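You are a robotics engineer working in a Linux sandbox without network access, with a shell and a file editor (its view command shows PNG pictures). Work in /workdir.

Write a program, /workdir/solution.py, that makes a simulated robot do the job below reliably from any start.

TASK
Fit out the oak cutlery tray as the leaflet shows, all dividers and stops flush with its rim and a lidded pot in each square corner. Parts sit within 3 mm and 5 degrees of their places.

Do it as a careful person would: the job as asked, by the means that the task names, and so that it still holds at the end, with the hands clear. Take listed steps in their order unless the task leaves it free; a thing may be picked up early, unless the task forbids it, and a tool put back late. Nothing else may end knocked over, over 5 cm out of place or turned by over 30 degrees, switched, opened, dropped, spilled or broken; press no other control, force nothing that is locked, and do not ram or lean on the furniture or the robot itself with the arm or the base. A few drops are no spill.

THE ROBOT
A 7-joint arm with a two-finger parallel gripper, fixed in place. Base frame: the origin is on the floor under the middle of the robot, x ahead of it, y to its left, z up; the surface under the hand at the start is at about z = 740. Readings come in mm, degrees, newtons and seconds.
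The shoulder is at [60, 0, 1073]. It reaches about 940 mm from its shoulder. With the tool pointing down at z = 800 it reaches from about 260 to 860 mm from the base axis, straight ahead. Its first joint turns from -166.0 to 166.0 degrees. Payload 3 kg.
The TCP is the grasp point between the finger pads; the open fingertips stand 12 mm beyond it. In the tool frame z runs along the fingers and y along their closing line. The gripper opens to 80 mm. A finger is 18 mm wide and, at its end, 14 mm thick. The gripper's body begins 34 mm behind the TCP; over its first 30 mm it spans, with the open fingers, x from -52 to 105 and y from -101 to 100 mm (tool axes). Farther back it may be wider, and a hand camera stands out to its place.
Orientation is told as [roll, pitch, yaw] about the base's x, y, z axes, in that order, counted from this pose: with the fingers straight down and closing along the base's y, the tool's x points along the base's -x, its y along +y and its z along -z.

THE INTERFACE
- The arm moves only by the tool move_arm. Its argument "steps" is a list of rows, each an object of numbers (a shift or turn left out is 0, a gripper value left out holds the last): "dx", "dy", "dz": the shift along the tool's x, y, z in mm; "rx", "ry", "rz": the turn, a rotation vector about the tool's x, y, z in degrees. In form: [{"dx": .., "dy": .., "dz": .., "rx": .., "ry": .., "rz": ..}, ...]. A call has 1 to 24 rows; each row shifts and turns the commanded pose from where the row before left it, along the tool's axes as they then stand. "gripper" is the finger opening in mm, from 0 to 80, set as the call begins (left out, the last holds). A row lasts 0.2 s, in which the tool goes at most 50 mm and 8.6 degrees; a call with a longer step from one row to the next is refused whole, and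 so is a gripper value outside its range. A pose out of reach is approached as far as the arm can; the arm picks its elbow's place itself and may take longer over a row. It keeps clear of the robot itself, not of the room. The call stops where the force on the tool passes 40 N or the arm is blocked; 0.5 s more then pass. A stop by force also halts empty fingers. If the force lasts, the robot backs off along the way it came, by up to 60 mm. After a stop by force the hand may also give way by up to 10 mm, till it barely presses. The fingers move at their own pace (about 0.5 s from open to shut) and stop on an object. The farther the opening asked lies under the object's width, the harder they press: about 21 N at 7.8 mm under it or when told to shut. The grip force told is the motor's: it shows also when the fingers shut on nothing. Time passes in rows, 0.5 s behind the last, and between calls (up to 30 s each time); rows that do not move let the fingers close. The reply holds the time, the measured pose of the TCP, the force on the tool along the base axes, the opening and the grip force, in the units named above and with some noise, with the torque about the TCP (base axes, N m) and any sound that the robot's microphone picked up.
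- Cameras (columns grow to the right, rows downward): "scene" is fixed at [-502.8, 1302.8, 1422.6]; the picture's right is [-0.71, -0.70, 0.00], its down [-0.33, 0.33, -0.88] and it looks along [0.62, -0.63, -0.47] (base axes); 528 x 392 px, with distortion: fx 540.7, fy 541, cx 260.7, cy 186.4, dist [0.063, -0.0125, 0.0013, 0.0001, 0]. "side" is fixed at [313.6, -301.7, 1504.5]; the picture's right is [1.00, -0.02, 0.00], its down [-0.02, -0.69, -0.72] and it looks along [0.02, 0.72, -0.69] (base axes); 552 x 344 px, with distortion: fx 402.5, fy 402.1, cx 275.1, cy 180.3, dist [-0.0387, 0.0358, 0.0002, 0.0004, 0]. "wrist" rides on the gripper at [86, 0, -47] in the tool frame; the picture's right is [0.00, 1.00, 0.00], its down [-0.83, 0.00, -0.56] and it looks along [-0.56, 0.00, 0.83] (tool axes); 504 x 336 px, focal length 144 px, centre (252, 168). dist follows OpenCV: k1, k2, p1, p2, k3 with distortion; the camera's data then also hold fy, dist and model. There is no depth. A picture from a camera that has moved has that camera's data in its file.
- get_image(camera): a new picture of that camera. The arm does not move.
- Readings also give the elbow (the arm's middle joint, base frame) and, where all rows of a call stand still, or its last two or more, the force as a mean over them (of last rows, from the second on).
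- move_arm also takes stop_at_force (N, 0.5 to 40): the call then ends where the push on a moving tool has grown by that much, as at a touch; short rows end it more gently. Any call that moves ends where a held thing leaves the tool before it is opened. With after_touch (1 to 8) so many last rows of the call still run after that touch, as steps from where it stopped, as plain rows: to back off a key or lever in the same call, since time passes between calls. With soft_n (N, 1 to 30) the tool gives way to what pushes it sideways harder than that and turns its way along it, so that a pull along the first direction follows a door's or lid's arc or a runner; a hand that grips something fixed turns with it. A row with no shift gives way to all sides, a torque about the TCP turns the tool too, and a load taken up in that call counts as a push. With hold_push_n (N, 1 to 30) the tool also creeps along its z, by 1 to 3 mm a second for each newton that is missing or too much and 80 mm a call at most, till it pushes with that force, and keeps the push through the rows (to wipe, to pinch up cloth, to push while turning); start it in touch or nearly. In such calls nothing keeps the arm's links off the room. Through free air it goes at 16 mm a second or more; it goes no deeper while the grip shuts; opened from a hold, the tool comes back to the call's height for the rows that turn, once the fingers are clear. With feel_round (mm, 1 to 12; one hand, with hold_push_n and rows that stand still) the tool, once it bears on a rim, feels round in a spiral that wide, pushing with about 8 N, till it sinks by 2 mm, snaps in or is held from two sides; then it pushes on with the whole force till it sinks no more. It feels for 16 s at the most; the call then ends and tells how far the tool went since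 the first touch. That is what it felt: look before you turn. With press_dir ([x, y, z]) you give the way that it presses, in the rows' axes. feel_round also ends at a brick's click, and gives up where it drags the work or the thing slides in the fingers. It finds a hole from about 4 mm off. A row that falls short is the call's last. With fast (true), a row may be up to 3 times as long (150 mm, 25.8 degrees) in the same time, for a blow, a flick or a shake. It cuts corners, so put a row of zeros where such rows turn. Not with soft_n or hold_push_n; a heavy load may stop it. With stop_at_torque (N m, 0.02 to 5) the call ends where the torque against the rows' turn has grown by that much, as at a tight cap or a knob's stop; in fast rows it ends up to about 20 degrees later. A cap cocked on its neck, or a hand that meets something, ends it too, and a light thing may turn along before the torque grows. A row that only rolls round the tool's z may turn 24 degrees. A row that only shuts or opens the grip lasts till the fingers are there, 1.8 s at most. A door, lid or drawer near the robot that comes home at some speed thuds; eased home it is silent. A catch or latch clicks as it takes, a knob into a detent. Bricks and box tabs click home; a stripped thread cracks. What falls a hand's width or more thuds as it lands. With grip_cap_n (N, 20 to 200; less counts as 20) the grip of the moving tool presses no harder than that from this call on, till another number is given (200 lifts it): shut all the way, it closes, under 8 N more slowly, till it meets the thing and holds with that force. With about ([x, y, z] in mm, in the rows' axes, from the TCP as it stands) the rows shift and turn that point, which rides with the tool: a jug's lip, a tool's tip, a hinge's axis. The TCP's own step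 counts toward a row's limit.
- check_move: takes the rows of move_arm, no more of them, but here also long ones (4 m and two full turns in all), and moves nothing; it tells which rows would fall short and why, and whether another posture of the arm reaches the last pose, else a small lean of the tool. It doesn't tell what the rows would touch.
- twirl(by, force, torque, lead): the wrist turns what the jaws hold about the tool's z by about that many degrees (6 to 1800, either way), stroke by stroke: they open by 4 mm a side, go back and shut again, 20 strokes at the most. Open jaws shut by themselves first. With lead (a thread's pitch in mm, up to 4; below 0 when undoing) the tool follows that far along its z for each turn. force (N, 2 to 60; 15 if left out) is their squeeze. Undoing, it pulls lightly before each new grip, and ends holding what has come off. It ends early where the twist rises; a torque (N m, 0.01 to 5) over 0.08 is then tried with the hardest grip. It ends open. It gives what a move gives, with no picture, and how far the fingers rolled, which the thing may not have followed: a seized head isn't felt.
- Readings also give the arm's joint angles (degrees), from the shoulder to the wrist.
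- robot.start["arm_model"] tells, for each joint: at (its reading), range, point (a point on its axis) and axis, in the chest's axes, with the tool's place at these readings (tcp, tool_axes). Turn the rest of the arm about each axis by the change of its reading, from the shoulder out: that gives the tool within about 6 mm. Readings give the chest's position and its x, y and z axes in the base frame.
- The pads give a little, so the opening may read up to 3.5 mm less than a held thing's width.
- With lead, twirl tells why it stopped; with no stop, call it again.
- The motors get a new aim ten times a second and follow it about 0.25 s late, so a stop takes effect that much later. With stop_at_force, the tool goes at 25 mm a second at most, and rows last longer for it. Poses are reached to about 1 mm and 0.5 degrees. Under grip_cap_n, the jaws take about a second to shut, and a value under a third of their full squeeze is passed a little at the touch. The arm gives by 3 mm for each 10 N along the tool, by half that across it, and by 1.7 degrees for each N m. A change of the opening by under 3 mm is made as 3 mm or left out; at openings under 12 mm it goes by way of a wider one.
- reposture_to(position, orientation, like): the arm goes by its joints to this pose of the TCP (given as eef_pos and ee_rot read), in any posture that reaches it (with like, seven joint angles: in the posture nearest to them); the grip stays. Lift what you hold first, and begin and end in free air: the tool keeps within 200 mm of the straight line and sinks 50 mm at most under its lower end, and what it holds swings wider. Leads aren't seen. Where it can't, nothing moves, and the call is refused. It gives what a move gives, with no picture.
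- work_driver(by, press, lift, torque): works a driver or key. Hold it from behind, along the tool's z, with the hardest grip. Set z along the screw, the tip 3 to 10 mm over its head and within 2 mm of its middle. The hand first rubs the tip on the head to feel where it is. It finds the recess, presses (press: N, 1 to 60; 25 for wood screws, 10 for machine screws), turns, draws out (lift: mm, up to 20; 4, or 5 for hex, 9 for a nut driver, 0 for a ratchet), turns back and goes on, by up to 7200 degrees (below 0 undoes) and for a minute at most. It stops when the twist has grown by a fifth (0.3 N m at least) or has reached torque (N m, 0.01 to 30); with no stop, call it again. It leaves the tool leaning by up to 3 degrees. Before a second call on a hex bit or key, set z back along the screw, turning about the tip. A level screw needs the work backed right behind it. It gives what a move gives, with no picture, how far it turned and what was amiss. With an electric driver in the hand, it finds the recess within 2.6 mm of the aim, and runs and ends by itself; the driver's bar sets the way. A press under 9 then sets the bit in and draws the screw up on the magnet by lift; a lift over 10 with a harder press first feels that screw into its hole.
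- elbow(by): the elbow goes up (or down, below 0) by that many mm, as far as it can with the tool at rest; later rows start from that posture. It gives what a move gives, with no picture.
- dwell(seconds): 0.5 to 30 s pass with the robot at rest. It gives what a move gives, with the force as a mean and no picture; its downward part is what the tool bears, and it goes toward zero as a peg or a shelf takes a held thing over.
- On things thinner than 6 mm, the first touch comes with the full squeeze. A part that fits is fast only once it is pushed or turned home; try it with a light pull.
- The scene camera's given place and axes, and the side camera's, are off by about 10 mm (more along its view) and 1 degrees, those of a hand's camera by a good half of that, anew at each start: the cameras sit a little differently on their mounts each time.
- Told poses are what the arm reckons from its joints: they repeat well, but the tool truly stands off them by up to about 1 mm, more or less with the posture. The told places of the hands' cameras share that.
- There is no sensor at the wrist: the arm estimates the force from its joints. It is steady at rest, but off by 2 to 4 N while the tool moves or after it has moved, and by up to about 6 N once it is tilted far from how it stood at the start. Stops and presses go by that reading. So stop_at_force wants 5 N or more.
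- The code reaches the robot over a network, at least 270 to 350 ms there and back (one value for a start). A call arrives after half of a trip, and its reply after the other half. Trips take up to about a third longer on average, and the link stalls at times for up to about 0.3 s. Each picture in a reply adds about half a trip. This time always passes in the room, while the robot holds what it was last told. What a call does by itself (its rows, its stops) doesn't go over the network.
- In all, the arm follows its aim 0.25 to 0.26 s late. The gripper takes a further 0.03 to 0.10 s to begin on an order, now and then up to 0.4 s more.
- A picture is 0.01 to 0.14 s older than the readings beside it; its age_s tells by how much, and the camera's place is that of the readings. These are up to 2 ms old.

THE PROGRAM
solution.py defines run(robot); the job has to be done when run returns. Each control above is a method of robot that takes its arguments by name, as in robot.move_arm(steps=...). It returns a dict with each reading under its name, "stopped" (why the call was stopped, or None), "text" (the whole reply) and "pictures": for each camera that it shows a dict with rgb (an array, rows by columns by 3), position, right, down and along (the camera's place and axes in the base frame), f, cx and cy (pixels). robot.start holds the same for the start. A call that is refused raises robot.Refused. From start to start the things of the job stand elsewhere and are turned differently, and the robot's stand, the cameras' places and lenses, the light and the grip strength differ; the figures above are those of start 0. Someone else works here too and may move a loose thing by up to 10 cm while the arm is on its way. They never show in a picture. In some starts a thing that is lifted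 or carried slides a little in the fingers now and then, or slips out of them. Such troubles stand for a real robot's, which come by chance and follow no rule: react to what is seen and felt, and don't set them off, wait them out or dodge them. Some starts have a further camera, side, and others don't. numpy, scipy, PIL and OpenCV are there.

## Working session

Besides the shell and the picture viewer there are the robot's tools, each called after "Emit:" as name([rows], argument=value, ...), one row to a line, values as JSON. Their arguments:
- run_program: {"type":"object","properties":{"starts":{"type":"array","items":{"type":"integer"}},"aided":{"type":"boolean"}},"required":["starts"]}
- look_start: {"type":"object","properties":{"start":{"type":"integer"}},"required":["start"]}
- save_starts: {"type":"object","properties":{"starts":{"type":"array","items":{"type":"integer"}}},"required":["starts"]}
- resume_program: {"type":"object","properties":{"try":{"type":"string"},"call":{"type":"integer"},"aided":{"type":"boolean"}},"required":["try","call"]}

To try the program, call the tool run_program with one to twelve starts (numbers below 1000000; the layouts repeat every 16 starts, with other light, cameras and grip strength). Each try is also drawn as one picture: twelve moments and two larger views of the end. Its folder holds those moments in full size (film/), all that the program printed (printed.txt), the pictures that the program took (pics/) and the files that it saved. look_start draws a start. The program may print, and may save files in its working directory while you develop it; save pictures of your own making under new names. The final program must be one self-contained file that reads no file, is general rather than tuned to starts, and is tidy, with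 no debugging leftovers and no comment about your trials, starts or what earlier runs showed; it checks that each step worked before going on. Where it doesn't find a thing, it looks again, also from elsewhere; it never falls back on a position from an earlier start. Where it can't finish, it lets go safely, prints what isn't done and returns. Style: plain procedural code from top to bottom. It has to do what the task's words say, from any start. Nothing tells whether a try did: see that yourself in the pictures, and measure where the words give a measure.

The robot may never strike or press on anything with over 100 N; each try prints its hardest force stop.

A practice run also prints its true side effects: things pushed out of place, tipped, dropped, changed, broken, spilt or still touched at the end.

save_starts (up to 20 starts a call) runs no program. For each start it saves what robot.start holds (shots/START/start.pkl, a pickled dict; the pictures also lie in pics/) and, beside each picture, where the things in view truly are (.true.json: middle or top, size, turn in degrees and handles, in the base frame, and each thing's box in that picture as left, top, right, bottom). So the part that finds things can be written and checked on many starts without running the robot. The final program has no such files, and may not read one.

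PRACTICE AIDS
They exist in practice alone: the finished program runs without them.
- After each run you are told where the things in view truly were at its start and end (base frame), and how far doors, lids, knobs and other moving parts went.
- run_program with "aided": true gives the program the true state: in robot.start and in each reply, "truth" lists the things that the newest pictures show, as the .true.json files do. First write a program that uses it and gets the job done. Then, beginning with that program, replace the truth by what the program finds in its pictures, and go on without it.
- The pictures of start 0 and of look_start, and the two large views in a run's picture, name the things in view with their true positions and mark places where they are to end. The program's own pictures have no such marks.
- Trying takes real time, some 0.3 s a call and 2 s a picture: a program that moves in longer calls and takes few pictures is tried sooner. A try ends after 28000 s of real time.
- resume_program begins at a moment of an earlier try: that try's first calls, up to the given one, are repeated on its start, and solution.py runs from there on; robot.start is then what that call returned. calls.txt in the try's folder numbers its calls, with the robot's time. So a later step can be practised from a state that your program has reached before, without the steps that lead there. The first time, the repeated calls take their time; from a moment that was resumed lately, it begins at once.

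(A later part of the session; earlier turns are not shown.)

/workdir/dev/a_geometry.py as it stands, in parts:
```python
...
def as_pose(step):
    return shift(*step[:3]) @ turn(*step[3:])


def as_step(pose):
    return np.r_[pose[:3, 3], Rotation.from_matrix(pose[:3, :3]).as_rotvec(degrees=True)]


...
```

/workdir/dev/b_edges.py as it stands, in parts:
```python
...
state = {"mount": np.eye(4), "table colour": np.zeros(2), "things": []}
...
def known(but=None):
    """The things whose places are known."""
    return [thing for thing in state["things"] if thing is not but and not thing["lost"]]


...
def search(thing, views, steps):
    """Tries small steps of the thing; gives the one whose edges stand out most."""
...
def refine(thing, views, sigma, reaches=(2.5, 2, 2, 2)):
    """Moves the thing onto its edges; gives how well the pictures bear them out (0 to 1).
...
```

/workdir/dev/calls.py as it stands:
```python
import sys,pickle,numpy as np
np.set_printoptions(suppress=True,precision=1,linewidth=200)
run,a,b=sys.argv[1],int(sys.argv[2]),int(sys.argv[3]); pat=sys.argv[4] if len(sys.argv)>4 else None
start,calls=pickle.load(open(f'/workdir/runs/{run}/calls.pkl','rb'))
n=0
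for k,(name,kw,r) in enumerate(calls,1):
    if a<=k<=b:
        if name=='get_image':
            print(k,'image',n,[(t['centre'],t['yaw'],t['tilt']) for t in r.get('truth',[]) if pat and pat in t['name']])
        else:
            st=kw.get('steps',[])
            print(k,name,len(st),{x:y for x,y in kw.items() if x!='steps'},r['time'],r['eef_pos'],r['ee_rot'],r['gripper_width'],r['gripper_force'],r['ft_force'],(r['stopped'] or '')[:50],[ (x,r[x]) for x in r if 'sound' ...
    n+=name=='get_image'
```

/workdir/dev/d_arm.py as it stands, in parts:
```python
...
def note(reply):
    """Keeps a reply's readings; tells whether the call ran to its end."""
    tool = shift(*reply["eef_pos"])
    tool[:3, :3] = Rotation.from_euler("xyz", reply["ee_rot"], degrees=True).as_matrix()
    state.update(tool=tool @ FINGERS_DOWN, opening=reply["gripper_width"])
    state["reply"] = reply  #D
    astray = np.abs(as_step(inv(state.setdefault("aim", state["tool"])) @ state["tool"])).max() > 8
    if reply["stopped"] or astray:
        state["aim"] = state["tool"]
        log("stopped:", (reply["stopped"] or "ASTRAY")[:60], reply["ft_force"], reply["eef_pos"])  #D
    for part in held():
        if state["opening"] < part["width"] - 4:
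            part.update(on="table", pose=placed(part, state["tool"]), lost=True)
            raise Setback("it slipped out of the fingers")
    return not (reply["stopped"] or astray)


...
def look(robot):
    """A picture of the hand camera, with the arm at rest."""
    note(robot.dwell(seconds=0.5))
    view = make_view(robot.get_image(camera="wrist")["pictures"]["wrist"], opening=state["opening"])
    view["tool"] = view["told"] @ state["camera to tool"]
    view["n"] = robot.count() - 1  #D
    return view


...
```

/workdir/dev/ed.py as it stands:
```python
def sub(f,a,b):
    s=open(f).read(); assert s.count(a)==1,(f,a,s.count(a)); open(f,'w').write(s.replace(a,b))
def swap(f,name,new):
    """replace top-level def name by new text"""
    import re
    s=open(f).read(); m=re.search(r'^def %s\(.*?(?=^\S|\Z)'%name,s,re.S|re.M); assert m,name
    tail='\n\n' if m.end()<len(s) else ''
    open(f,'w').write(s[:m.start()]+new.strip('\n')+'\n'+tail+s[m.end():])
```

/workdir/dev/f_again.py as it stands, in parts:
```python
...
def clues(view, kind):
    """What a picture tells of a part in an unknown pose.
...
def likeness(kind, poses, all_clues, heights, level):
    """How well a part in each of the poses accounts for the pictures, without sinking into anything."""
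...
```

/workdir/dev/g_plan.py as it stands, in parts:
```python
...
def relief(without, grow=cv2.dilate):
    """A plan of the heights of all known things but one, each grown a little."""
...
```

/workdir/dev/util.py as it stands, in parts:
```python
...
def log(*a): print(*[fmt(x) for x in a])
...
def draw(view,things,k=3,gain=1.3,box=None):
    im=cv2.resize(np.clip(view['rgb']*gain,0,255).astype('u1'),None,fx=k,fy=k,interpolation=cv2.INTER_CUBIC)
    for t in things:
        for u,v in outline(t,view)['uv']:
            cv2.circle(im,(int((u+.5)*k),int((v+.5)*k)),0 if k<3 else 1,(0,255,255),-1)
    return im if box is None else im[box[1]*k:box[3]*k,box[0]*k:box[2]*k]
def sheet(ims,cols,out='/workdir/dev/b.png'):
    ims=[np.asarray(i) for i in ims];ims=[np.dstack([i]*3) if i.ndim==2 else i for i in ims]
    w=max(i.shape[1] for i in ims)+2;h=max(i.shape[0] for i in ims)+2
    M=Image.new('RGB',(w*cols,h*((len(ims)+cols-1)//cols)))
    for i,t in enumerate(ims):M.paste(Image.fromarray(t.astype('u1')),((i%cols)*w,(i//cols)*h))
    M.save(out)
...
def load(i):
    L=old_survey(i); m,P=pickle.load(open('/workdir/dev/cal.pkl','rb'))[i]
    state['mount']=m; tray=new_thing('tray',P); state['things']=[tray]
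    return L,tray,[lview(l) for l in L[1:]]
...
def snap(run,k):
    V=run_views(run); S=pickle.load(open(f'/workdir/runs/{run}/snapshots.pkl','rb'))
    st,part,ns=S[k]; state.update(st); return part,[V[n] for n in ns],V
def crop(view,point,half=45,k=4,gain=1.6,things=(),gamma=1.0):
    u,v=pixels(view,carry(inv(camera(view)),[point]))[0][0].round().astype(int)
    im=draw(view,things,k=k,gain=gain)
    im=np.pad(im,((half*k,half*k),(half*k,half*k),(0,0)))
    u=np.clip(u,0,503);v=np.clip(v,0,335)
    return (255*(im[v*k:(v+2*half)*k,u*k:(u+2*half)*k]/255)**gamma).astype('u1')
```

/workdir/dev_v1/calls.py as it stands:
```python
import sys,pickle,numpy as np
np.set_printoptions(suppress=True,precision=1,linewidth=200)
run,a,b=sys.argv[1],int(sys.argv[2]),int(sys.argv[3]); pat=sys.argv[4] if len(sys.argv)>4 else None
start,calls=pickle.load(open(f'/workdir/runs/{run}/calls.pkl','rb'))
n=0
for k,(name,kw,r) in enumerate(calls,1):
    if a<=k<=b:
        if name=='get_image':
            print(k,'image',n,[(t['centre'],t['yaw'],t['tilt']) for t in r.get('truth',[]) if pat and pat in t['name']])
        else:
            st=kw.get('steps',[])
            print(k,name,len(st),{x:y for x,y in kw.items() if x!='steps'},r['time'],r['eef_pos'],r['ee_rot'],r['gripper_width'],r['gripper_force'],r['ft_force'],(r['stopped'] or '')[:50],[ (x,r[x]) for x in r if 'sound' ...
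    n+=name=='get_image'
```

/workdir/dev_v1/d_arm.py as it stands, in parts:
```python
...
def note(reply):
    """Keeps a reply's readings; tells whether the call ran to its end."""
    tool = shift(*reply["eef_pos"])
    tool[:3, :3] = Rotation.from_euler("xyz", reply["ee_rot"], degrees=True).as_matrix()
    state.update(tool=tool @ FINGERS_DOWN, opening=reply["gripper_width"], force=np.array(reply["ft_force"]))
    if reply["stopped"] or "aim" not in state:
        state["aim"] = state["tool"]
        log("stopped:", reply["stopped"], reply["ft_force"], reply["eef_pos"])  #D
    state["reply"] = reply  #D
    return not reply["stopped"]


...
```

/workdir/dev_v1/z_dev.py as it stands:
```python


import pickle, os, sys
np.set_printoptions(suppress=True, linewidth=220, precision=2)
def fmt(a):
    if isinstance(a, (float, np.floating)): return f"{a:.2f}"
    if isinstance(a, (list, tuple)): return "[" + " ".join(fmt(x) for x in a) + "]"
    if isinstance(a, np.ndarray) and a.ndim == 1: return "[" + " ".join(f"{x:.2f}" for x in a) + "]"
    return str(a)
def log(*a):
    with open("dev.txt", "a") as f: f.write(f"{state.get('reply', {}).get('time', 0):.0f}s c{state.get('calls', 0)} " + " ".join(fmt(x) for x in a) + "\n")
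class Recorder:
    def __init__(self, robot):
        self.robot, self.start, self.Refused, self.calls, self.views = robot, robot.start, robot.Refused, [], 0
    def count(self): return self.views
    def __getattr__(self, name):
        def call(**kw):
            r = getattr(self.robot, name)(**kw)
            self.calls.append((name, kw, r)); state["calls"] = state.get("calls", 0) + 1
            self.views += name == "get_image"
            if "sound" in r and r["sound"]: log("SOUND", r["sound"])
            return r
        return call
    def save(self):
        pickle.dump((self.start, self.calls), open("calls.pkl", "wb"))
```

Emit:
run_program(starts=[3,6,8,9,12,14], aided=true)

```text
start 3: the program ran to its end; ended at 997 s after 548 calls; force stops 0; side effects: none; picture: runs/015_start3/film.png
truly, at the start (base frame, mm): cross divider middle [528.0, 421.0, 766.0], turned 45.0 degrees; housed divider middle [123.0, 785.0, 766.0], turned -45.0 degrees; plain divider middle [189.0, 719.0, 766.0], turned -45.0 degrees; plain divider middle [90.0, 818.0, 766.0], turned -45.0 degrees; housed divider middle [156.0, 752.0, 766.0], turned -45.0 degrees; lane stop middle [474.0, 262.0, 766.0], turned -45.0 degrees; walnut pot middle [647.0, 297.0, 768.0], turned -78.0 degrees; pot lid middle [578.0, 369.0, 753.0], turned -23.0 degrees; lane stop middle [541.0, 194.0, 766.0], turned -45.0 degrees; walnut pot middle [719.0, 367.0, 768.0], turned -116.0 degrees; pot lid middle [689.0, 172.0, 753.0], turned -23.0 degrees; oak cutlery tray middle [357.0, 569.0, 765.0], turned -45.0 degrees
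truly, at the end (base frame, mm): cross divider middle [406.0, 618.0, 768.0], turned 135.0 degrees; housed divider middle [288.0, 639.0, 768.0], turned -45.0 degrees; plain divider middle [334.0, 592.0, 768.0], turned -45.0 degrees; plain divider middle [380.0, 546.0, 768.0], turned -45.0 degrees; housed divider middle [427.0, 500.0, 768.0], turned -45.0 degrees; lane stop middle [239.0, 638.0, 768.0], turned -45.0 degrees; walnut pot middle [336.0, 734.0, 774.0], turned 45.0 degrees; pot lid middle [336.0, 735.0, 808.0], turned 44.0 degrees; lane stop middle [426.0, 452.0, 768.0], turned -45.0 degrees; walnut pot middle [522.0, 549.0, 774.0], turned -135.0 degrees; pot lid middle [522.0, 549.0, 808.0], turned 45.0 degrees; oak cutlery tray middle [357.0, 569.0, 765.0], turned -45.0 degrees; leaflet middle [606.0, 769.0, 873.0], turned -39.0 degrees
lane stop: it slipped out of the fingers
The tray is fitted out.

start 6: the program ran to its end; ended at 1055 s after 568 calls; force stops 0; side effects: none; picture: runs/015_start6/film.png
truly, at the start (base frame, mm): cross divider middle [671.0, -75.0, 766.0], turned 0.0 degrees; housed divider middle [642.0, 468.0, 766.0], turned -90.0 degrees; plain divider middle [642.0, 375.0, 766.0], turned -90.0 degrees; plain divider middle [642.0, 515.0, 766.0], turned -90.0 degrees; housed divider middle [642.0, 422.0, 766.0], turned -90.0 degrees; lane stop middle [520.0, -150.0, 766.0], turned -90.0 degrees; walnut pot middle [706.0, -153.0, 768.0], turned 173.0 degrees; pot lid middle [608.0, -174.0, 753.0], turned -124.0 degrees; lane stop middle [520.0, -245.0, 766.0], turned -90.0 degrees; walnut pot middle [813.0, -260.0, 768.0], turned 52.0 degrees; pot lid middle [556.0, -372.0, 753.0], turned 27.0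 degrees
truly, at the end (base frame, mm): cross divider middle [724.0, 150.0, 768.0], turned 90.0 degrees; housed divider middle [655.0, 249.0, 768.0], turned -90.0 degrees; plain divider middle [655.0, 183.0, 768.0], turned -90.0 degrees; plain divider middle [656.0, 117.0, 768.0], turned -90.0 degrees; housed divider middle [655.0, 52.0, 768.0], turned -90.0 degrees; lane stop middle [620.0, 282.0, 768.0], turned -90.0 degrees; walnut pot middle [757.0, 281.0, 774.0], turned -90.0 degrees; pot lid middle [757.0, 282.0, 808.0], turned -90.0 degrees; lane stop middle [620.0, 18.0, 768.0], turned -90.0 degrees; walnut pot middle [756.0, 18.0, 774.0], turned 90.0 degrees; pot lid middle [756.0, 19.0, 808.0], turned 90.0 degrees; oak cutlery tray middle [655.0, 150.0, 765.0], turned -90.0 degrees; leaflet middle [996.0, 173.0, 873.0], turned -91.0 degrees
right housed divider: it slipped out of the fingers
lane stop: it slipped out of the fingers
pot: it slipped out of the fingers
lid: it is no longer where it was
The tray is fitted out.

start 8: the program ran to its end; ended at 1287 s after 703 calls; force stops 0; side effects: none; picture: runs/015_start8/film.png
truly, at the start (base frame, mm): cross divider middle [492.0, 315.0, 766.0], turned 45.0 degrees; housed divider middle [87.0, 679.0, 766.0], turned -45.0 degrees; plain divider middle [153.0, 613.0, 766.0], turned -45.0 degrees; plain divider middle [54.0, 712.0, 766.0], turned -45.0 degrees; housed divider middle [120.0, 646.0, 766.0], turned -45.0 degrees; lane stop middle [438.0, 156.0, 766.0], turned -45.0 degrees; walnut pot middle [518.0, 218.0, 768.0], turned 48.0 degrees; pot lid middle [647.0, 109.0, 753.0], turned -119.0 degrees; lane stop middle [506.0, 88.0, 766.0], turned -45.0 degrees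; walnut pot middle [737.0, 261.0, 768.0], turned -17.0 degrees; pot lid middle [552.0, 139.0, 753.0], turned -47.0 degrees; oak cutlery tray middle [322.0, 463.0, 765.0], turned -45.0 degrees
truly, at the end (base frame, mm): cross divider middle [370.0, 511.0, 768.0], turned 135.0 degrees; housed divider middle [253.0, 533.0, 768.0], turned -45.0 degrees; plain divider middle [299.0, 486.0, 768.0], turned -45.0 degrees; plain divider middle [345.0, 439.0, 768.0], turned -45.0 degrees; housed divider middle [391.0, 394.0, 768.0], turned -45.0 degrees; lane stop middle [205.0, 532.0, 768.0], turned -45.0 degrees; walnut pot middle [301.0, 627.0, 774.0], turned 135.0 degrees; pot lid middle [488.0, 442.0, 808.0], turned -45.0 degrees; lane stop middle [391.0, 346.0, 768.0], turned 135.0 degrees; walnut pot middle [487.0, 442.0, 774.0], turned -45.0 degrees; pot lid middle [301.0, 627.0, 808.0], turned 44.0 degrees; oak cutlery tray middle [322.0, 463.0, 765.0], turned -45.0 degrees; leaflet middle [558.0, 676.0, 873.0], turned -42.0 degrees
cross divider: it slipped out of the fingers
plain divider: it slipped out of the fingers
pot: it slipped out of the fingers
pot: it slipped out of the fingers
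The tray is fitted out.

start 9: the program ran to its end; ended at 1126 s after 610 calls; force stops 0; side effects: none; picture: runs/015_start9/film.png
truly, at the start (base frame, mm): cross divider middle [492.0, 245.0, 766.0], turned 45.0 degrees; housed divider middle [87.0, 608.0, 766.0], turned -45.0 degrees; plain divider middle [153.0, 542.0, 766.0], turned -45.0 degrees; plain divider middle [54.0, 641.0, 766.0], turned -45.0 degrees; housed divider middle [120.0, 575.0, 766.0], turned -45.0 degrees; lane stop middle [438.0, 85.0, 766.0], turned -45.0 degrees; walnut pot middle [583.0, 176.0, 768.0], turned 177.0 degrees; pot lid middle [503.0, 127.0, 753.0], turned 123.0 degrees; lane stop middle [506.0, 18.0, 766.0], turned -45.0 degrees; walnut pot middle [612.0, -37.0, 768.0], turned 155.0 degrees; pot lid middle [624.0, 287.0, 753.0], turned 62.0 degrees
truly, at the end (base frame, mm): cross divider middle [371.0, 441.0, 768.0], turned 135.0 degrees; housed divider middle [253.0, 462.0, 768.0], turned -45.0 degrees; plain divider middle [299.0, 416.0, 768.0], turned -45.0 degrees; plain divider middle [346.0, 369.0, 768.0], turned -45.0 degrees; housed divider middle [392.0, 323.0, 768.0], turned -45.0 degrees; lane stop middle [204.0, 461.0, 768.0], turned 135.0 degrees; walnut pot middle [301.0, 557.0, 774.0], turned -135.0 degrees; pot lid middle [488.0, 371.0, 808.0], turned 135.0 degrees; lane stop middle [391.0, 275.0, 768.0], turned 135.0 degrees; walnut pot middle [488.0, 372.0, 774.0], turned 135.0 degrees; pot lid middle [301.0, 557.0, 808.0], turned 45.0 degrees; oak cutlery tray middle [322.0, 393.0, 765.0], turned -45.0 degrees; leaflet middle [506.0, 671.0, 873.0], turned -34.0 degrees
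cross divider: it slipped out of the fingers
plain divider: it slipped out of the fingers
lane stop: it slipped out of the fingers
lid: it slipped out of the fingers
The tray is fitted out.

start 12: the program ran to its end; ended at 3079 s after 1144 calls; force stops 0; side effects: none; picture: runs/015_start12/film.png
truly, at the start (base frame, mm): cross divider middle [528.0, 421.0, 766.0], turned 45.0 degrees; housed divider middle [123.0, 785.0, 766.0], turned -45.0 degrees; plain divider middle [189.0, 719.0, 766.0], turned -45.0 degrees; plain divider middle [90.0, 818.0, 766.0], turned -45.0 degrees; housed divider middle [156.0, 752.0, 766.0], turned -45.0 degrees; lane stop middle [474.0, 262.0, 766.0], turned -45.0 degrees; walnut pot middle [633.0, 187.0, 768.0], turned 31.0 degrees; pot lid middle [634.0, 412.0, 753.0], turned 94.0 degrees; lane stop middle [541.0, 194.0, 766.0], turned -45.0 degrees; walnut pot middle [780.0, 314.0, 768.0], turned -60.0 degrees; pot lid middle [647.0, 293.0, 753.0], turned 155.0 degrees; oak cutlery tray middle [357.0, 569.0, 765.0], turned -45.0 degrees
truly, at the end (base frame, mm): cross divider middle [525.0, 423.0, 766.0], turned 45.0 degrees; housed divider middle [123.0, 785.0, 766.0], turned -45.0 degrees; plain divider middle [189.0, 719.0, 766.0], turned -45.0 degrees; plain divider middle [90.0, 818.0, 766.0], turned -45.0 degrees; housed divider middle [156.0, 752.0, 766.0], turned -45.0 degrees; lane stop middle [474.0, 262.0, 766.0], turned -45.0 degrees; walnut pot middle [633.0, 187.0, 768.0], turned 31.0 degrees; pot lid middle [634.0, 412.0, 753.0], turned 94.0 degrees; lane stop middle [541.0, 194.0, 766.0], turned -45.0 degrees; walnut pot middle [780.0, 314.0, 768.0], turned -60.0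 degrees; pot lid middle [647.0, 293.0, 753.0], turned 155.0 degrees
cross divider: it slipped out of the fingers
cross divider: it is nowhere to be seen
cross divider: it is nowhere to be seen
cross divider: it is nowhere to be seen
cross divider: the arm was stopped on its way
cross divider: it is nowhere to be seen
cross divider: the fingers did not get hold of it
cross divider: it is nowhere to be seen
cross divider: the arm was stopped on its way
cross divider: it is nowhere to be seen
cross divider: it is nowhere to be seen
cross divider: it is nowhere to be seen
cross divider: the arm was stopped on its way
cross divider: it is nowhere to be seen
Not fitted: cross divider, plain divider, plain divider, left housed divider, right housed divider, lane stop, lane stop, pot, pot, lid, lid

start 14: the program ran to its end; ended at 4584 s after 1860 calls; force stops 0; side effects: none; picture: runs/015_start14/film.png
truly, at the start (base frame, mm): cross divider middle [563.0, 386.0, 766.0], turned 45.0 degrees; housed divider middle [158.0, 750.0, 766.0], turned -45.0 degrees; plain divider middle [224.0, 684.0, 766.0], turned -45.0 degrees; plain divider middle [125.0, 783.0, 766.0], turned -45.0 degrees; housed divider middle [191.0, 717.0, 766.0], turned -45.0 degrees; lane stop middle [509.0, 226.0, 766.0], turned -45.0 degrees; walnut pot middle [682.0, 367.0, 768.0], turned 172.0 degrees; pot lid middle [574.0, 307.0, 753.0], turned -141.0 degrees; lane stop middle [576.0, 159.0, 766.0], turned -45.0 degrees; walnut pot middle [760.0, 164.0, 768.0], turned -127.0 degrees; pot lid middle [713.0, 236.0, 753.0], turned -55.0 degrees; oak cutlery tray middle [392.0, 534.0, 765.0], turned -45.0 degrees
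truly, at the end (base frame, mm): cross divider middle [440.0, 583.0, 768.0], turned 135.0 degrees; housed divider middle [322.0, 605.0, 768.0], turned -45.0 degrees; plain divider middle [369.0, 558.0, 768.0], turned -45.0 degrees; plain divider middle [415.0, 512.0, 768.0], turned -45.0 degrees; housed divider middle [461.0, 465.0, 768.0], turned -45.0 degrees; lane stop middle [273.0, 604.0, 768.0], turned -45.0 degrees; walnut pot middle [370.0, 698.0, 774.0], turned -45.0 degrees; pot lid middle [449.0, 508.0, 760.0], turned -137.0 degrees; lane stop middle [460.0, 417.0, 768.0], turned -45.0 degrees; walnut pot middle [556.0, 513.0, 774.0], turned -135.0 degrees; pot lid middle [713.0, 236.0, 753.0], turned -55.0 degrees; leaflet middle [630.0, 776.0, 873.0], turned -37.0 degrees; oak cutlery tray middle [392.0, 535.0, 765.0], turned -45.0 degrees
cross divider: it slipped out of the fingers
right housed divider: it slipped out of the fingers
right housed divider: it slipped out of the fingers
right housed divider: it slipped out of the fingers
pot: it is no longer where it was
lid: it slipped out of the fingers
lid: it is nowhere to be seen
lid: it is nowhere to be seen
lid: it is nowhere to be seen
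lid: the arm was stopped on its way
lid: it is nowhere to be seen
lid: it is nowhere to be seen
lid: it is nowhere to be seen
lid: it is nowhere to be seen
lid: it is nowhere to be seen
lid: it is nowhere to be seen
lid: the arm was stopped on its way
lid: it is nowhere to be seen
lid: it is nowhere to be seen
Not fitted: lid, lid
```

```bash
cd /workdir/runs; grep -A24 "INJECTED" 015_start12/dev.txt | cut -c1-200 | head -40; echo; grep -A26 "INJECTED DROP lid" 015_start14/dev.txt | cut -c1-200; grep -h "stopped:" 015_start1[24]/dev.txt | grep -v "changed by" | cut -c1-200
```

```text
1160s c601 INJECTED DROP lid [451.60 511.70 849.00]
1167s c602 stopped: injected drop [2.10 -0.80 0.70] [451.60 511.60 849.00]
1167s c602 SETBACK lid it slipped out of the fingers
1192s c615 again lid 142 [452.06 512.00 822.53 0.19 -0.93 43.99]
1192s c615    variants [[0.50 -0.75] [0.50 0.75]]
1192s c615    locate [0.01 0.00 -0.02 -0.04] 0.41
1228s c628    variants [[1.00 -0.07] [0.50 0.07]]
1228s c628    locate [-0.00 -0.01 -0.01 -0.04] 0.33
1228s c628 found False [296.64 691.86 773.48 21.35 95.16 -47.88] up -0.06 [pot lid [142.88 -174.64 -12.64] -137.00 145]
1266s c641 again lid 150 [452.06 512.00 822.53 0.19 -0.93 43.99]
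1266s c641    variants [[0.20 0.80] [0.50 -0.80]]
1266s c641    locate [0.03 0.02 0.02 0.00] 0.42
1303s c654    variants [[0.10 0.75] [0.50 -0.75]]
1303s c654    locate [-0.04 -0.04 -0.04 -0.05] 0.42
1303s c654 found False [447.03 509.96 779.15 58.29 -142.38 -57.44] up -0.72 [pot lid [8.32 -8.57 -9.58] -137.00 145]
1341s c667 again lid 158 [660.99 264.89 740.00 0.00 0.00 -45.00]
1341s c667    variants [[0.00 0.98] [0.50 -0.98]]
1341s c667    locate [0.03 0.03 0.03 0.02] 0.49
1378s c680    variants [[0.50 -0.75] [0.12 0.75]]
1378s c680    locate [-0.04 -0.04 -0.05 -0.05] 0.39
1378s c680 found False [446.90 509.10 779.94 -141.97 56.89 52.03] up -0.75 [pot lid [7.93 -7.71 -10.05] -137.00 145]
1415s c693 again lid 166 [123.60 802.31 740.00 0.00 0.00 -45.00]
1415s c693    variants [[0.50 -0.21] [0.50 0.21]]
1415s c693    locate [0.02 0.02 0.02 0.01] 0.32
1452s c706    variants [[0.97 -0.41] [0.50 0.41]]
1452s c706    locate [-0.08 -0.08 -0.08 -0.10] 0.20
1452s c706 found False [597.82 724.88 792.38 115.53 13.82 -25.86] up -0.42 [pot lid [-146.02 -205.18 -26.85] -137.00 145]
155s c76 stopped: stopped in row 1: the held thing left the tool; the commande [0.20 -0.10 0.40] [516.20 408.70 830.80]
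1186s c438 stopped: ASTRAY [0.30 0.30 0.00] [304.30 498.70 916.10]
2061s c762 stopped: ASTRAY [-0.50 0.40 0.60] [362.60 644.40 915.20]
2835s c1052 stopped: ASTRAY [-0.40 1.30 0.40] [353.10 661.30 973.40]
155s c76 stopped: stopped in row 8: the held thing left the tool; the commande [0.00 -1.00 -0.40] [539.30 399.60 849.40]
430s c228 stopped: injected drop [-0.80 -0.90 1.00] [270.70 553.90 825.80]
503s c273 stopped: stopped in row 3: the held thing left the tool; the commande [-0.50 0.50 0.30] [141.00 666.20 827.00]
556s c296 stopped: injected drop [0.60 -0.60 -1.30] [151.20 651.20 847.50]
605s c316 stopped: stopped in row 3: the held thing left the tool; the commande [1.30 -0.70 0.10] [135.40 661.20 828.10]
1167s c602 stopped: injected drop [2.10 -0.80 0.70] [451.60 511.60 849.00]
2191s c978 stopped: ASTRAY [-0.40 -1.00 -0.30] [691.30 200.90 994.00]
4009s c1648 stopped: ASTRAY [2.00 -3.20 -0.10] [740.40 300.50 1017.80]
```

```bash
cd /workdir/runs; sed -n 12,50p 015_start12/dev.txt | cut -c1-200; cd ../dev; python3 calls.py 015_start12 436 439 | cut -c1-200;  python3 calls.py 015_start14 976 979 | cut -c1-200; python3 - <<'E'
import pickle
for run,k in (('015_start12',438),('015_start14',978)):
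    start,calls=pickle.load(open(f'/workdir/runs/{run}/calls.pkl','rb'))
    print(calls[k-2][2].get('text','')[:700]); print(calls[k-1][2]['text'][:900]); print()
E
```

```text
130s c69 [[tray 0] [cross 90] [right 90] [left 90] [plain 90] [plain 90] [pot 76] [pot 78] [stop 1] [stop 0] [lid 48] [lid 19]]
130s c69 plan cross 108 [0 2 4 5 6 7 9 11]
148s c72 pre-grasp cross 23 0.49 [-1.11 0.22 -0.72 0.00 -0.02 0.12]
153s c74 gripped 7.90 [-0.91 -0.33 -1.42 0.21 -0.11 0.08]
155s c76 stopped: stopped in row 1: the held thing left the tool; the commande [0.20 -0.10 0.40] [516.20 408.70 830.80]
155s c76 SETBACK cross it slipped out of the fingers
181s c89 again cross 24 [527.72 420.10 797.43 -0.02 -0.22 44.90]
181s c89    variants [[0.19 0.71] [-0.19 -0.71] [-0.19 -0.71] [0.19 0.71]]
181s c89    locate [0.03 0.03 0.01 0.00] 0.20
218s c102    variants [[0.02 0.96] [-0.02 -0.96] [-0.02 -0.96] [0.02 0.96]]
218s c102    locate [0.04 0.04 0.04 0.03] 0.19
218s c102 found False [395.13 627.83 754.39 16.66 -5.66 -45.35] up 0.96 [cross divider [134.18 -199.98 -9.42] 45.00 10]
255s c115 again cross 32 [527.72 420.10 797.43 -0.02 -0.22 44.90]
255s c115    variants [[-0.01 -0.92] [0.01 0.92] [0.01 0.92] [-0.01 -0.92]]
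255s c115    locate [0.04 0.03 0.03 0.02] 0.28
292s c128    variants [[0.02 0.99] [-0.02 -0.99] [-0.02 -0.99] [0.02 0.99]]
292s c128    locate [0.03 0.03 0.03 0.02] 0.19
292s c128 found False [381.69 641.64 755.85 -1.30 -10.34 134.38] up 0.99 [cross divider [144.87 -215.92 -11.63] 45.00 10]
328s c141 again cross 40 [626.07 300.33 740.00 0.00 0.00 -45.04]
328s c141    variants [[1.20 0.99] [-1.20 -0.99] [-1.20 -0.99] [1.20 0.99]]
328s c141    locate [0.08 0.05 0.05 0.03] 0.47
365s c154    variants [[1.45 0.99] [-1.45 -0.99] [-1.45 -0.99] [1.45 0.99]]
365s c154    locate [0.01 0.00 0.00 -0.01] 0.44
365s c154 found False [528.33 420.27 744.64 4.92 -11.86 -134.64] up 0.98 [cross divider [-0.61 0.01 -0.30] 45.00 10]
402s c167 again cross 48 [89.07 838.13 740.00 0.00 0.00 -45.04]
402s c167    variants [[-0.02 -0.83] [0.02 0.83] [0.02 0.83] [-0.02 -0.83]]
402s c167    locate [0.05 0.05 0.04 0.02] 0.29
439s c180    variants [[0.03 -0.87] [-0.03 0.87] [-0.03 0.87] [0.03 -0.87]]
439s c180    locate [0.02 0.02 0.02 0.01] 0.17
439s c180 found False [303.83 499.81 787.78 139.93 -61.62 -16.16] up -0.88 [cross divider [229.07 -69.71 -2.51] 45.00 10]
439s c180 SETBACK cross it is nowhere to be seen
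477s c194 again cross 56 [527.72 420.10 797.43 -0.02 -0.22 44.90]
477s c194    variants [[-0.45 0.05] [0.45 -0.05] [0.45 -0.05] [-0.45 0.05]]
477s c194    locate [0.02 0.01 0.01 0.00] 0.21
514s c207    variants [[-0.00 0.77] [0.00 -0.77] [0.00 -0.77] [-0.00 0.77]]
514s c207    locate [0.03 0.03 0.03 0.02] 0.19
514s c207 found False [412.64 607.63 792.96 -130.34 56.11 -15.33] up -0.78 [cross divider [103.25 -195.13 -9.91] 45.00 10]
552s c220 again cross 64 [527.72 420.10 797.43 -0.02 -0.22 44.90]
552s c220    variants [[0.30 0.80] [-0.30 -0.80] [-0.30 -0.80] [0.30 0.80]]
436 dwell 0 {'seconds': 0.5} 1180.5 [260.4, 481.1, 916.5] [0.1, 0.2, 66.6] 0.0 31.1 [0.0, 1.4, -0.6]  []
437 image 133 []
438 move_arm 18 {} 1185.5 [304.3, 498.7, 916.1] [0.2, 0.1, 156.5] 0.0 30.7 [0.3, 0.3, 0.0]  []
439 move_arm 1 {} 1186.6 [304.9, 498.6, 936.5] [0.1, 0.0, 156.5] 0.0 31.1 [-0.1, 0.6, 0.1]  []
976 dwell 0 {'seconds': 0.5} 2185.8 [587.2, 239.5, 993.9] [0.2, 0.0, 24.4] 0.0 20.9 [0.4, -3.0, 0.3]  []
977 image 255 []
978 move_arm 18 {} 2190.7 [691.3, 200.9, 994.0] [0.3, 0.1, 114.4] 0.0 20.0 [-0.4, -1.0, -0.3]  []
979 move_arm 1 {} 2191.8 [691.5, 200.6, 1013.2] [0.3, 0.2, 114.4] 0.0 20.9 [0.9, -1.9, -0.4]  []
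taken
time: 1185.5
eef_pos: [304.3, 498.7, 916.1]
ee_rot: [0.2, 0.1, 156.5]
ft_force: [0.3, 0.3, 0.0]
mean force: [-0.1, 0.48, -0.05]
ft_torque: [-0.22, -0.02, -0.17]
gripper_width: 0.0
gripper_force: 30.7
joint angles: [105.3, 18.4, -41.8, 125.1, 18.0, 42.6, -105.1]
elbow: [72.1, 167.0, 1354.1]
joints allow a turn about the tool's z of: [250.0, -110.0]
chest position: [-0.1, -0.0, 1073.1]
chest axes: [[1.0, 0.0, 0.0], [0.0, 1.0, 0.0], [0.0, 0.0, 1.0]]

taken
time: 2190.7
eef_pos: [691.3, 200.9, 994.0]
ee_rot: [0.3, 0.1, 114.4]
ft_force: [-0.4, -1.0, -0.3]
mean force: [-0.23, -1.09, -0.34]
ft_torque: [-0.14, 0.21, 0.28]
gripper_width: 0.0
gripper_force: 20.0
joint angles: [51.4, 29.9, -40.1, 96.3, 21.1, 62.0, -109.5]
elbow: [234.0, 133.0, 1315.7]
joints allow a turn about the tool's z of: [250.0, -110.0]
chest position: [0.1, 0.0, 1072.9]
chest axes: [[1.0, 0.0, 0.0], [0.0, 1.0, 0.0], [0.0, 0.0, 1.0]]
```

```bash
cd /workdir/dev; cat > t.py <<'E'
exec(open('util.py').read())
part,views,V=snap('015_start12',0)
ims=[draw(v,[],k=2,gain=1.2) for v in views]
sheet(ims,2)
E
python3 t.py
```

```text
stopped: ASTRAY [0.00 0.00 0.00] [100.00 399.40 994.50]
```

View /workdir/dev/b.png

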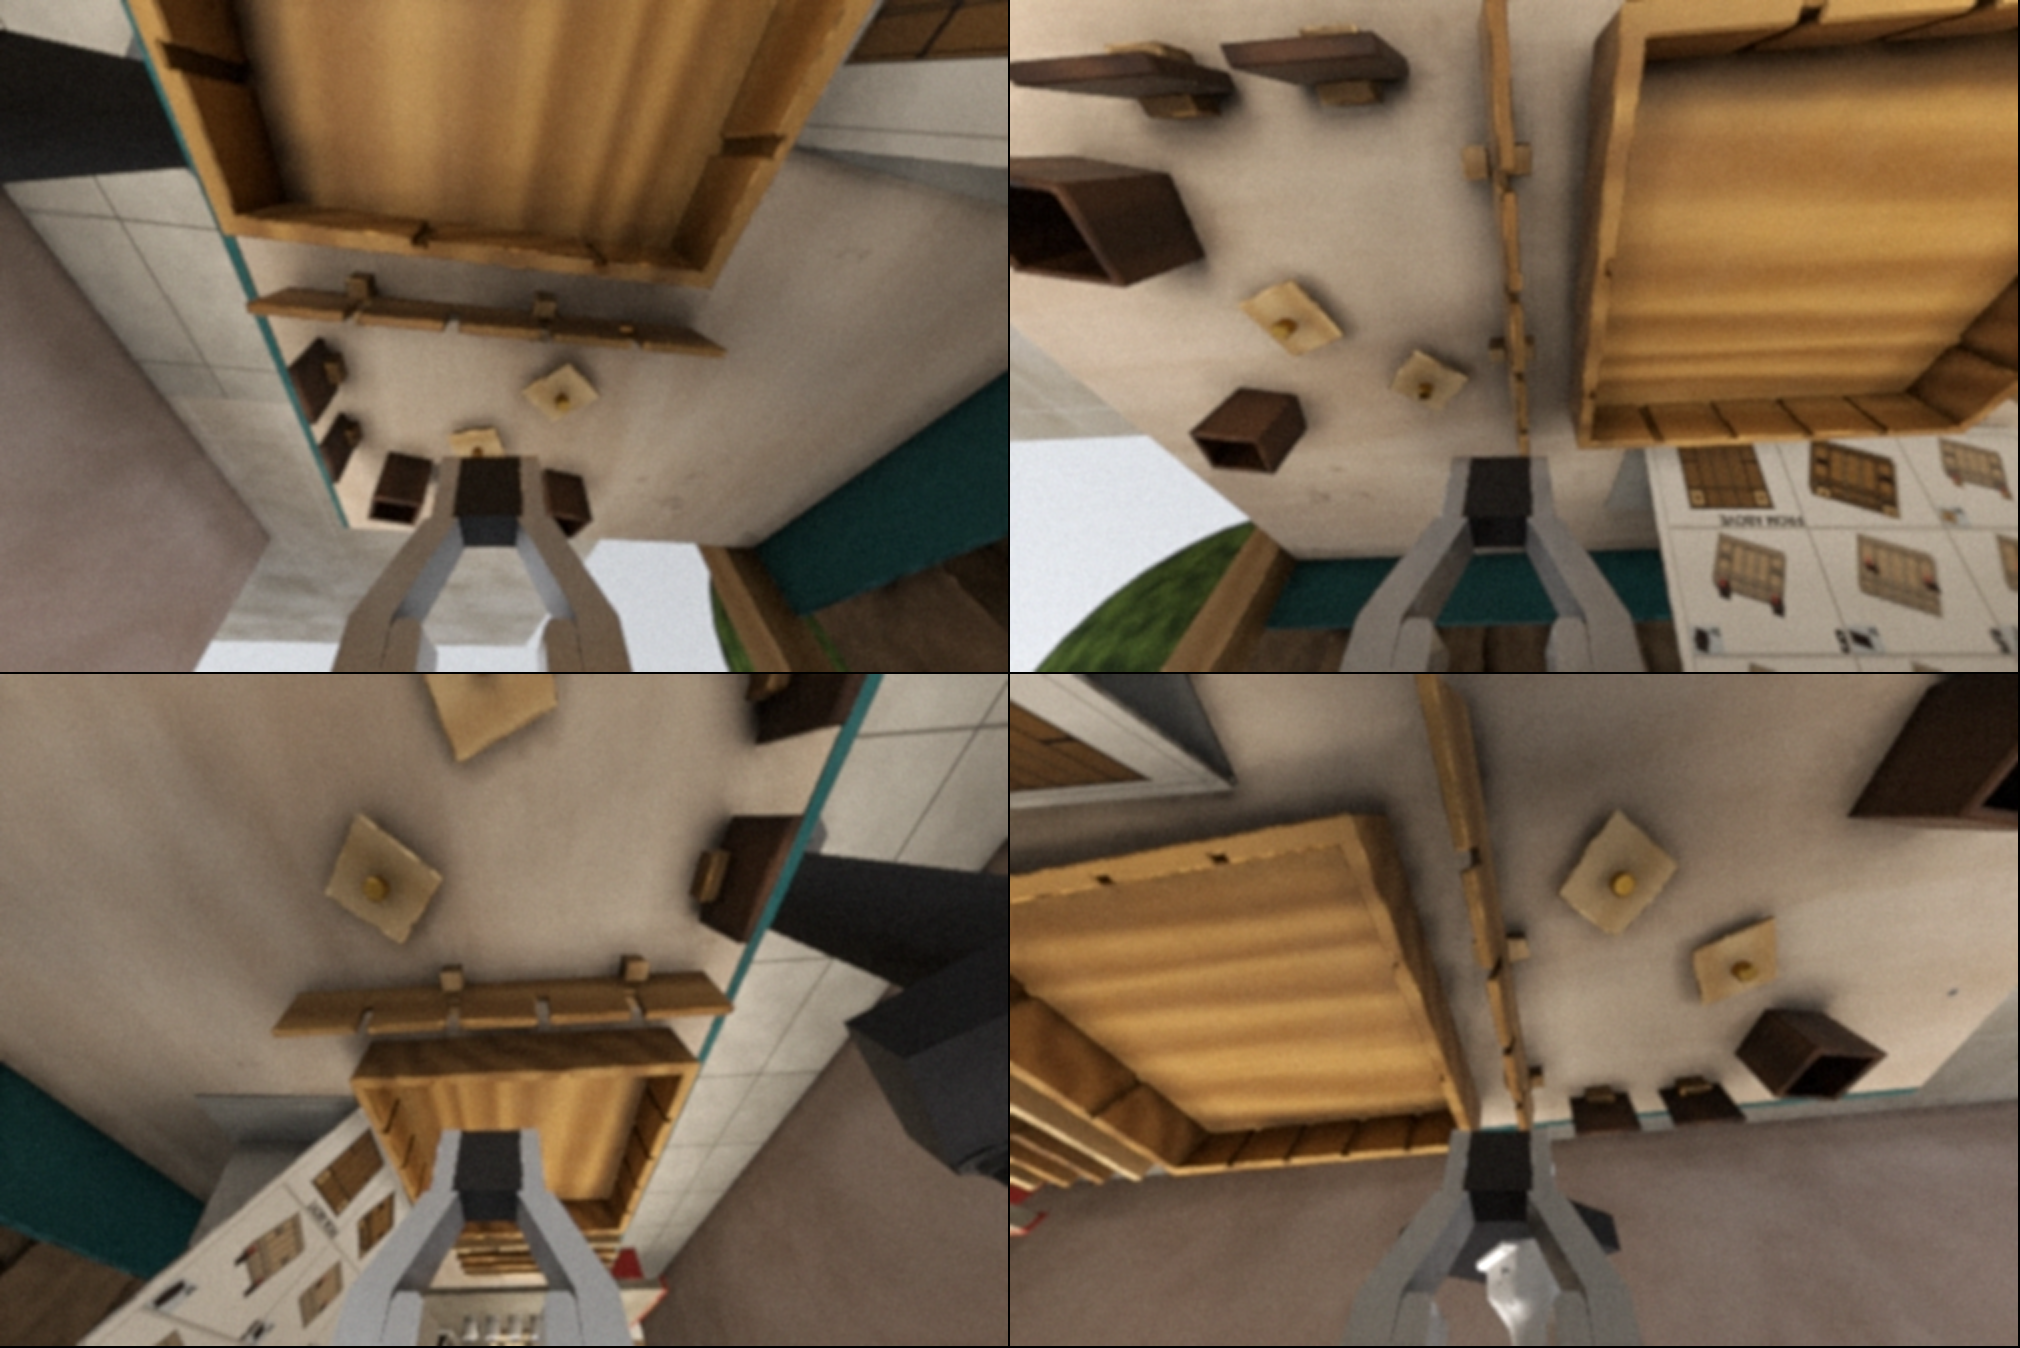

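```bash
cd /workdir/dev; python3 - <<'E'
from ed import *
sub('d_arm.py','''    astray = np.abs(as_step(inv(state.setdefault("aim", state["tool"])) @ state["tool"])).max() > 8
    if reply["stopped"] or astray:
''','''    if reply["stopped"] or "aim" not in state:
''')
sub('d_arm.py','''    return not (reply["stopped"] or astray)
''','''    return not reply["stopped"]
''')
sub('d_arm.py','''(reply["stopped"] or "ASTRAY")''','''(reply["stopped"] or "")''')
sub('d_arm.py','''    """A picture of the hand camera, with the arm at rest."""
    note(robot.dwell(seconds=0.5))
''','''    """A picture of the hand camera, with the arm at rest. Also keeps the reckoned aim from drifting."""
    note(robot.dwell(seconds=0.5))
    drift = as_step(inv(state["aim"]) @ state["tool"])
    if np.abs(drift).max() > 1.5: log("drift", drift)  #D
    state["aim"] = state["aim"] @ as_pose(drift - 0.75 * np.clip(drift, -1, 1))
''')
E
cat > t.py <<'E'
exec(open('util.py').read())
part,views,V=snap('015_start12',0)
S=pickle.load(open('/workdir/runs/015_start12/snapshots.pkl','rb'))
part['pose']=as_pose([528.33,420.27,744.64,4.92,-11.86,-134.64])
print(refine(part, views, (2, 2, 2, 3, 3, 3), (2, 2, 1.5, 1.5)), as_step(part['pose']), state['table colour'])
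C=[clues(v,'cross') for v in views]; H=relief(part,cv2.erode)
for l in range(4):
    print(l,[likeness('cross',part['pose'][None],[c],H,l)[0].round(3) for c in C],[likeness('cross',part['pose'][None],[{**c,'colour':0*c['colour']}],H,l)[0].round(3) for c in C])
ims=[]
for c in C[:2]:
    ims+=[draw(c['view'],[part]+known(),k=1,gain=1.2),(c['colour']+1)*255,np.clip(c['edges'][3].max(0),0,1)*255]
sheet([cv2.resize(np.asarray(i,'f4'),None,fx=1.3,fy=1.3) for i in ims],3)
E
python3 t.py
```

```text
0.4438660603678595 [ 528.49  420.29  744.91    4.97  -11.97 -134.59] [0.29 4.94]
0 [np.float64(0.096), np.float64(0.166), np.float64(0.206), np.float64(0.092)] [np.float64(0.273), np.float64(0.216), np.float64(0.284), np.float64(0.185)]
1 [np.float64(-0.004), np.float64(0.083), np.float64(0.152), np.float64(0.029)] [np.float64(0.173), np.float64(0.134), np.float64(0.23), np.float64(0.121)]
2 [np.float64(-0.04), np.float64(0.037), np.float64(0.1), np.float64(0.007)] [np.float64(0.137), np.float64(0.088), np.float64(0.178), np.float64(0.099)]
3 [np.float64(-0.07), np.float64(0.007), np.float64(0.057), np.float64(-0.007)] [np.float64(0.107), np.float64(0.057), np.float64(0.135), np.float64(0.086)]
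```

View /workdir/dev/b.png

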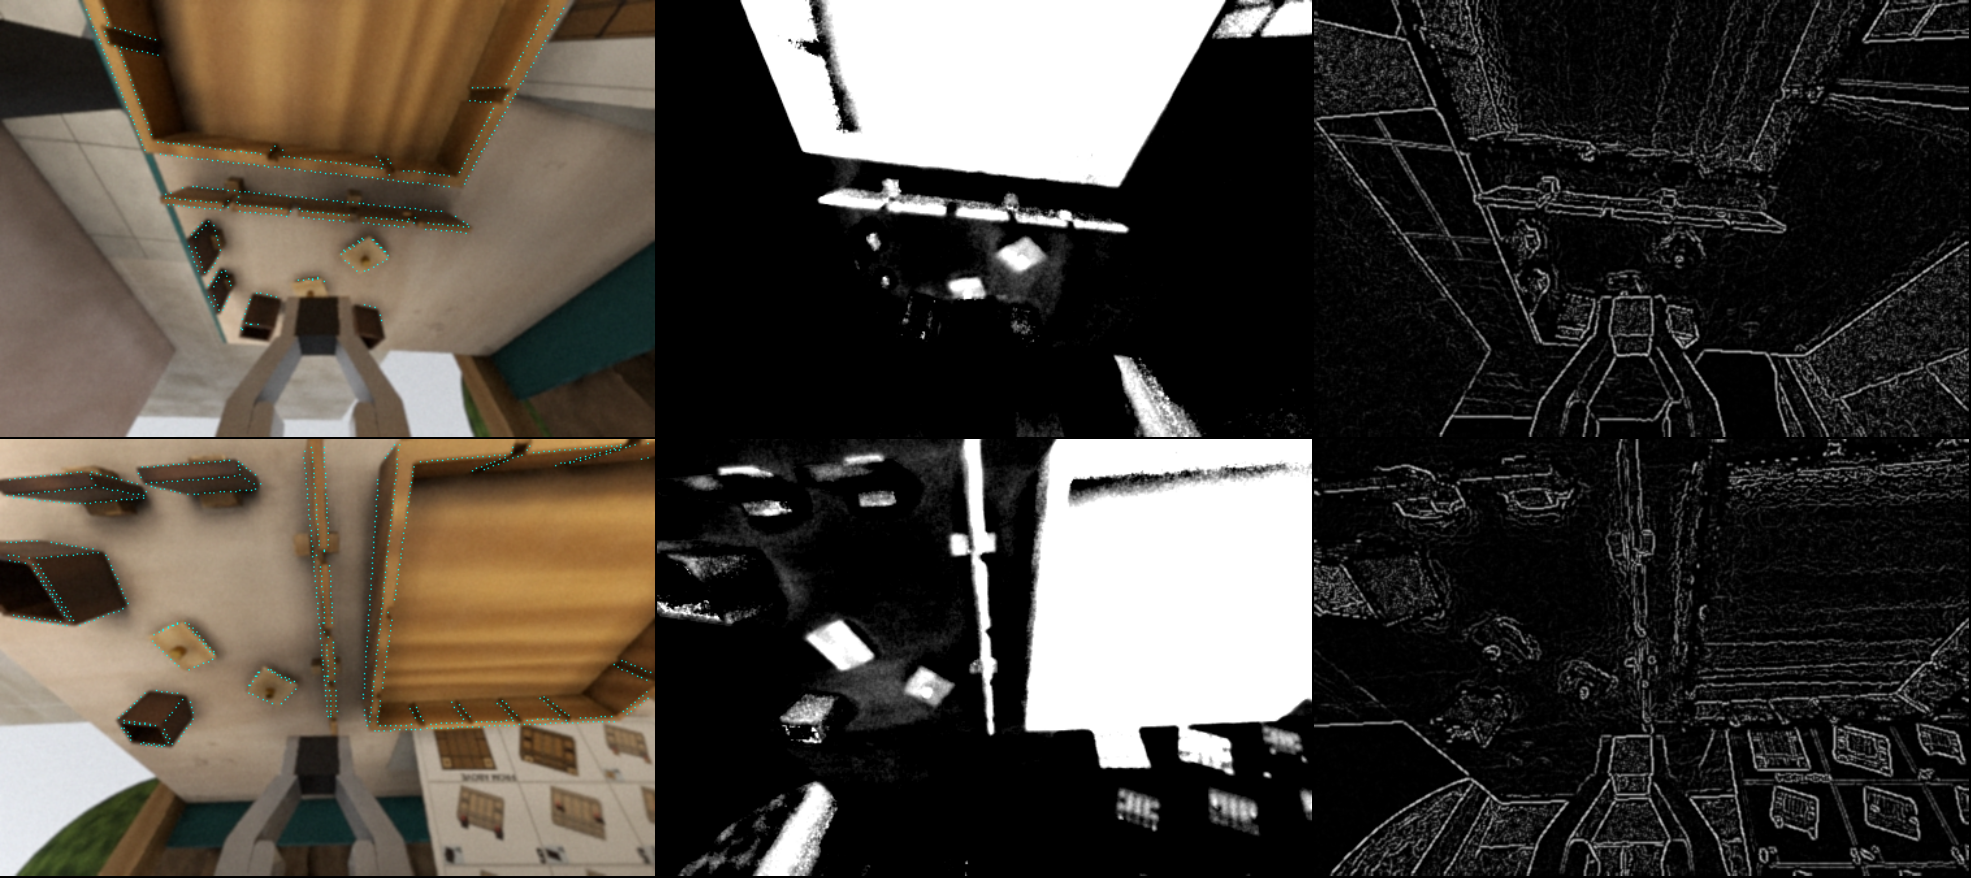

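```bash
cd /workdir/runs; for d in 012* 013* 014* 015*; do echo -n "$d: "; python3 - $d <<'E'
import sys,re
L=open(sys.argv[1]+'/dev.txt').read().split('\n'); out=[]
for i,l in enumerate(L):
    if 'held thing left' in l:
        k=[x for x in L[i:i+3] if 'SETBACK' in x]
        prev=[x for x in L[:i] if re.search(r' (gripped|hover|down|settle) ',x)][-1]
        out.append((k[0].split()[3] if k else '?')+':'+prev.split()[2]+'+'+str(int(l.split()[1][1:])-int(prev.split()[1][1:]))+'r'+re.search(r'row (\d+)',l).group(1))
    if 'no longer where' in l: out.append('moved-'+l.split()[3])
print(' '.join(out[:12]), '|', L[-2][:40])
E
done
```

```text
012_start0: ?:gripped+4r6 | 607s c387 down 96 True [0.90 -1.50 1.50]
012_start1: ?:gripped+10r1 | 425s c292 down 56 False [0.70 2.90 1.00]
012_start3:  | 744s c465 seated 108 0.58 0.64 [-0.37 0.
012_start5: ?:gripped+1r4 | 153s c78 lifted 24 0.00 0.35 [0.43 0.87 
012_start6:  | 732s c486 seated 112 0.63 0.68 [0.66 -1.
012_start7: ?:gripped+1r4 | 154s c78 lifted 24 0.00 0.37 [17.85 -0.5
013_start0: left:gripped+1r3 moved-lid | 1042s c598 ALL DONE
013_start1: stop:gripped+1r3 moved-stop stop:gripped+1r3 pot:gripped+1r3 | 1737s c932 SETBACK pot it is nowhere to 
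013_start2: cross:gripped+2r18 left:gripped+1r3 moved-pot moved-pot moved-pot moved-pot moved-pot moved-pot moved-pot moved-pot moved-pot | 1594s c859 SETBACK pot it is no longer w
013_start4:  | 1933s c896 SETBACK lid it is nowhere to 
013_start5: left:gripped+2r4 right:gripped+1r3 stop:gripped+1r3 lid:gripped+2r20 | 1297s c749 ALL DONE
013_start7: lid:gripped+2r16 | 945s c560 ALL DONE
014_start12: plain:gripped+2r15 | 1059s c552 END [plain left right stop st
014_start13:  | 897s c522 END []
014_start14: plain:gripped+1r3 right:gripped+1r3 moved-right | 2313s c1109 END [right stop stop pot pot
014_start15:  | 1173s c644 END []
014_start3: moved-stop moved-stop moved-stop moved-stop moved-stop moved-stop moved-stop moved-stop moved-stop moved-stop moved-stop moved-stop | 1045s c497 END [stop stop pot pot lid li
014_start6:  | 967s c538 END [right stop stop pot pot l
014_start8: moved-cross moved-cross | 1793s c779 END [cross plain plain left r
014_start9:  | 2344s c1292 END [stop pot pot lid lid]
015_start12: cross:gripped+2r1 | 3079s c1144 END [cross plain plain left 
015_start14: cross:gripped+2r8 right:gripped+1r3 right:gripped+1r3 moved-pot | 4584s c1860 END [lid lid]
015_start3:  | 997s c548 END []
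015_start6: moved-lid | 1055s c568 END []
015_start8: pot:gripped+2r9 | 1286s c703 END []
015_start9:  | 1126s c610 END []
```

```bash
cd /workdir/dev; cat > t.py <<'E'
exec(open('util.py').read())
S=pickle.load(open('/workdir/runs/015_start14/snapshots.pkl','rb'))
k=[i for i,s in enumerate(S) if s[1]['kind']=='lid'][0]; print(k,len(S))
part,views,V=snap('015_start14',k)
part['pose']=as_pose([447.03,509.96,779.15,58.29,-142.38,-57.44])
ims=[crop(v,[449,508,762],half=50,k=4,gain=1.3) for v in views]+[crop(v,[449,508,762],half=50,k=4,gain=1.3,things=[part]) for v in views]
sheet(ims,4)
E
python3 t.py
```

```text
7 101
```

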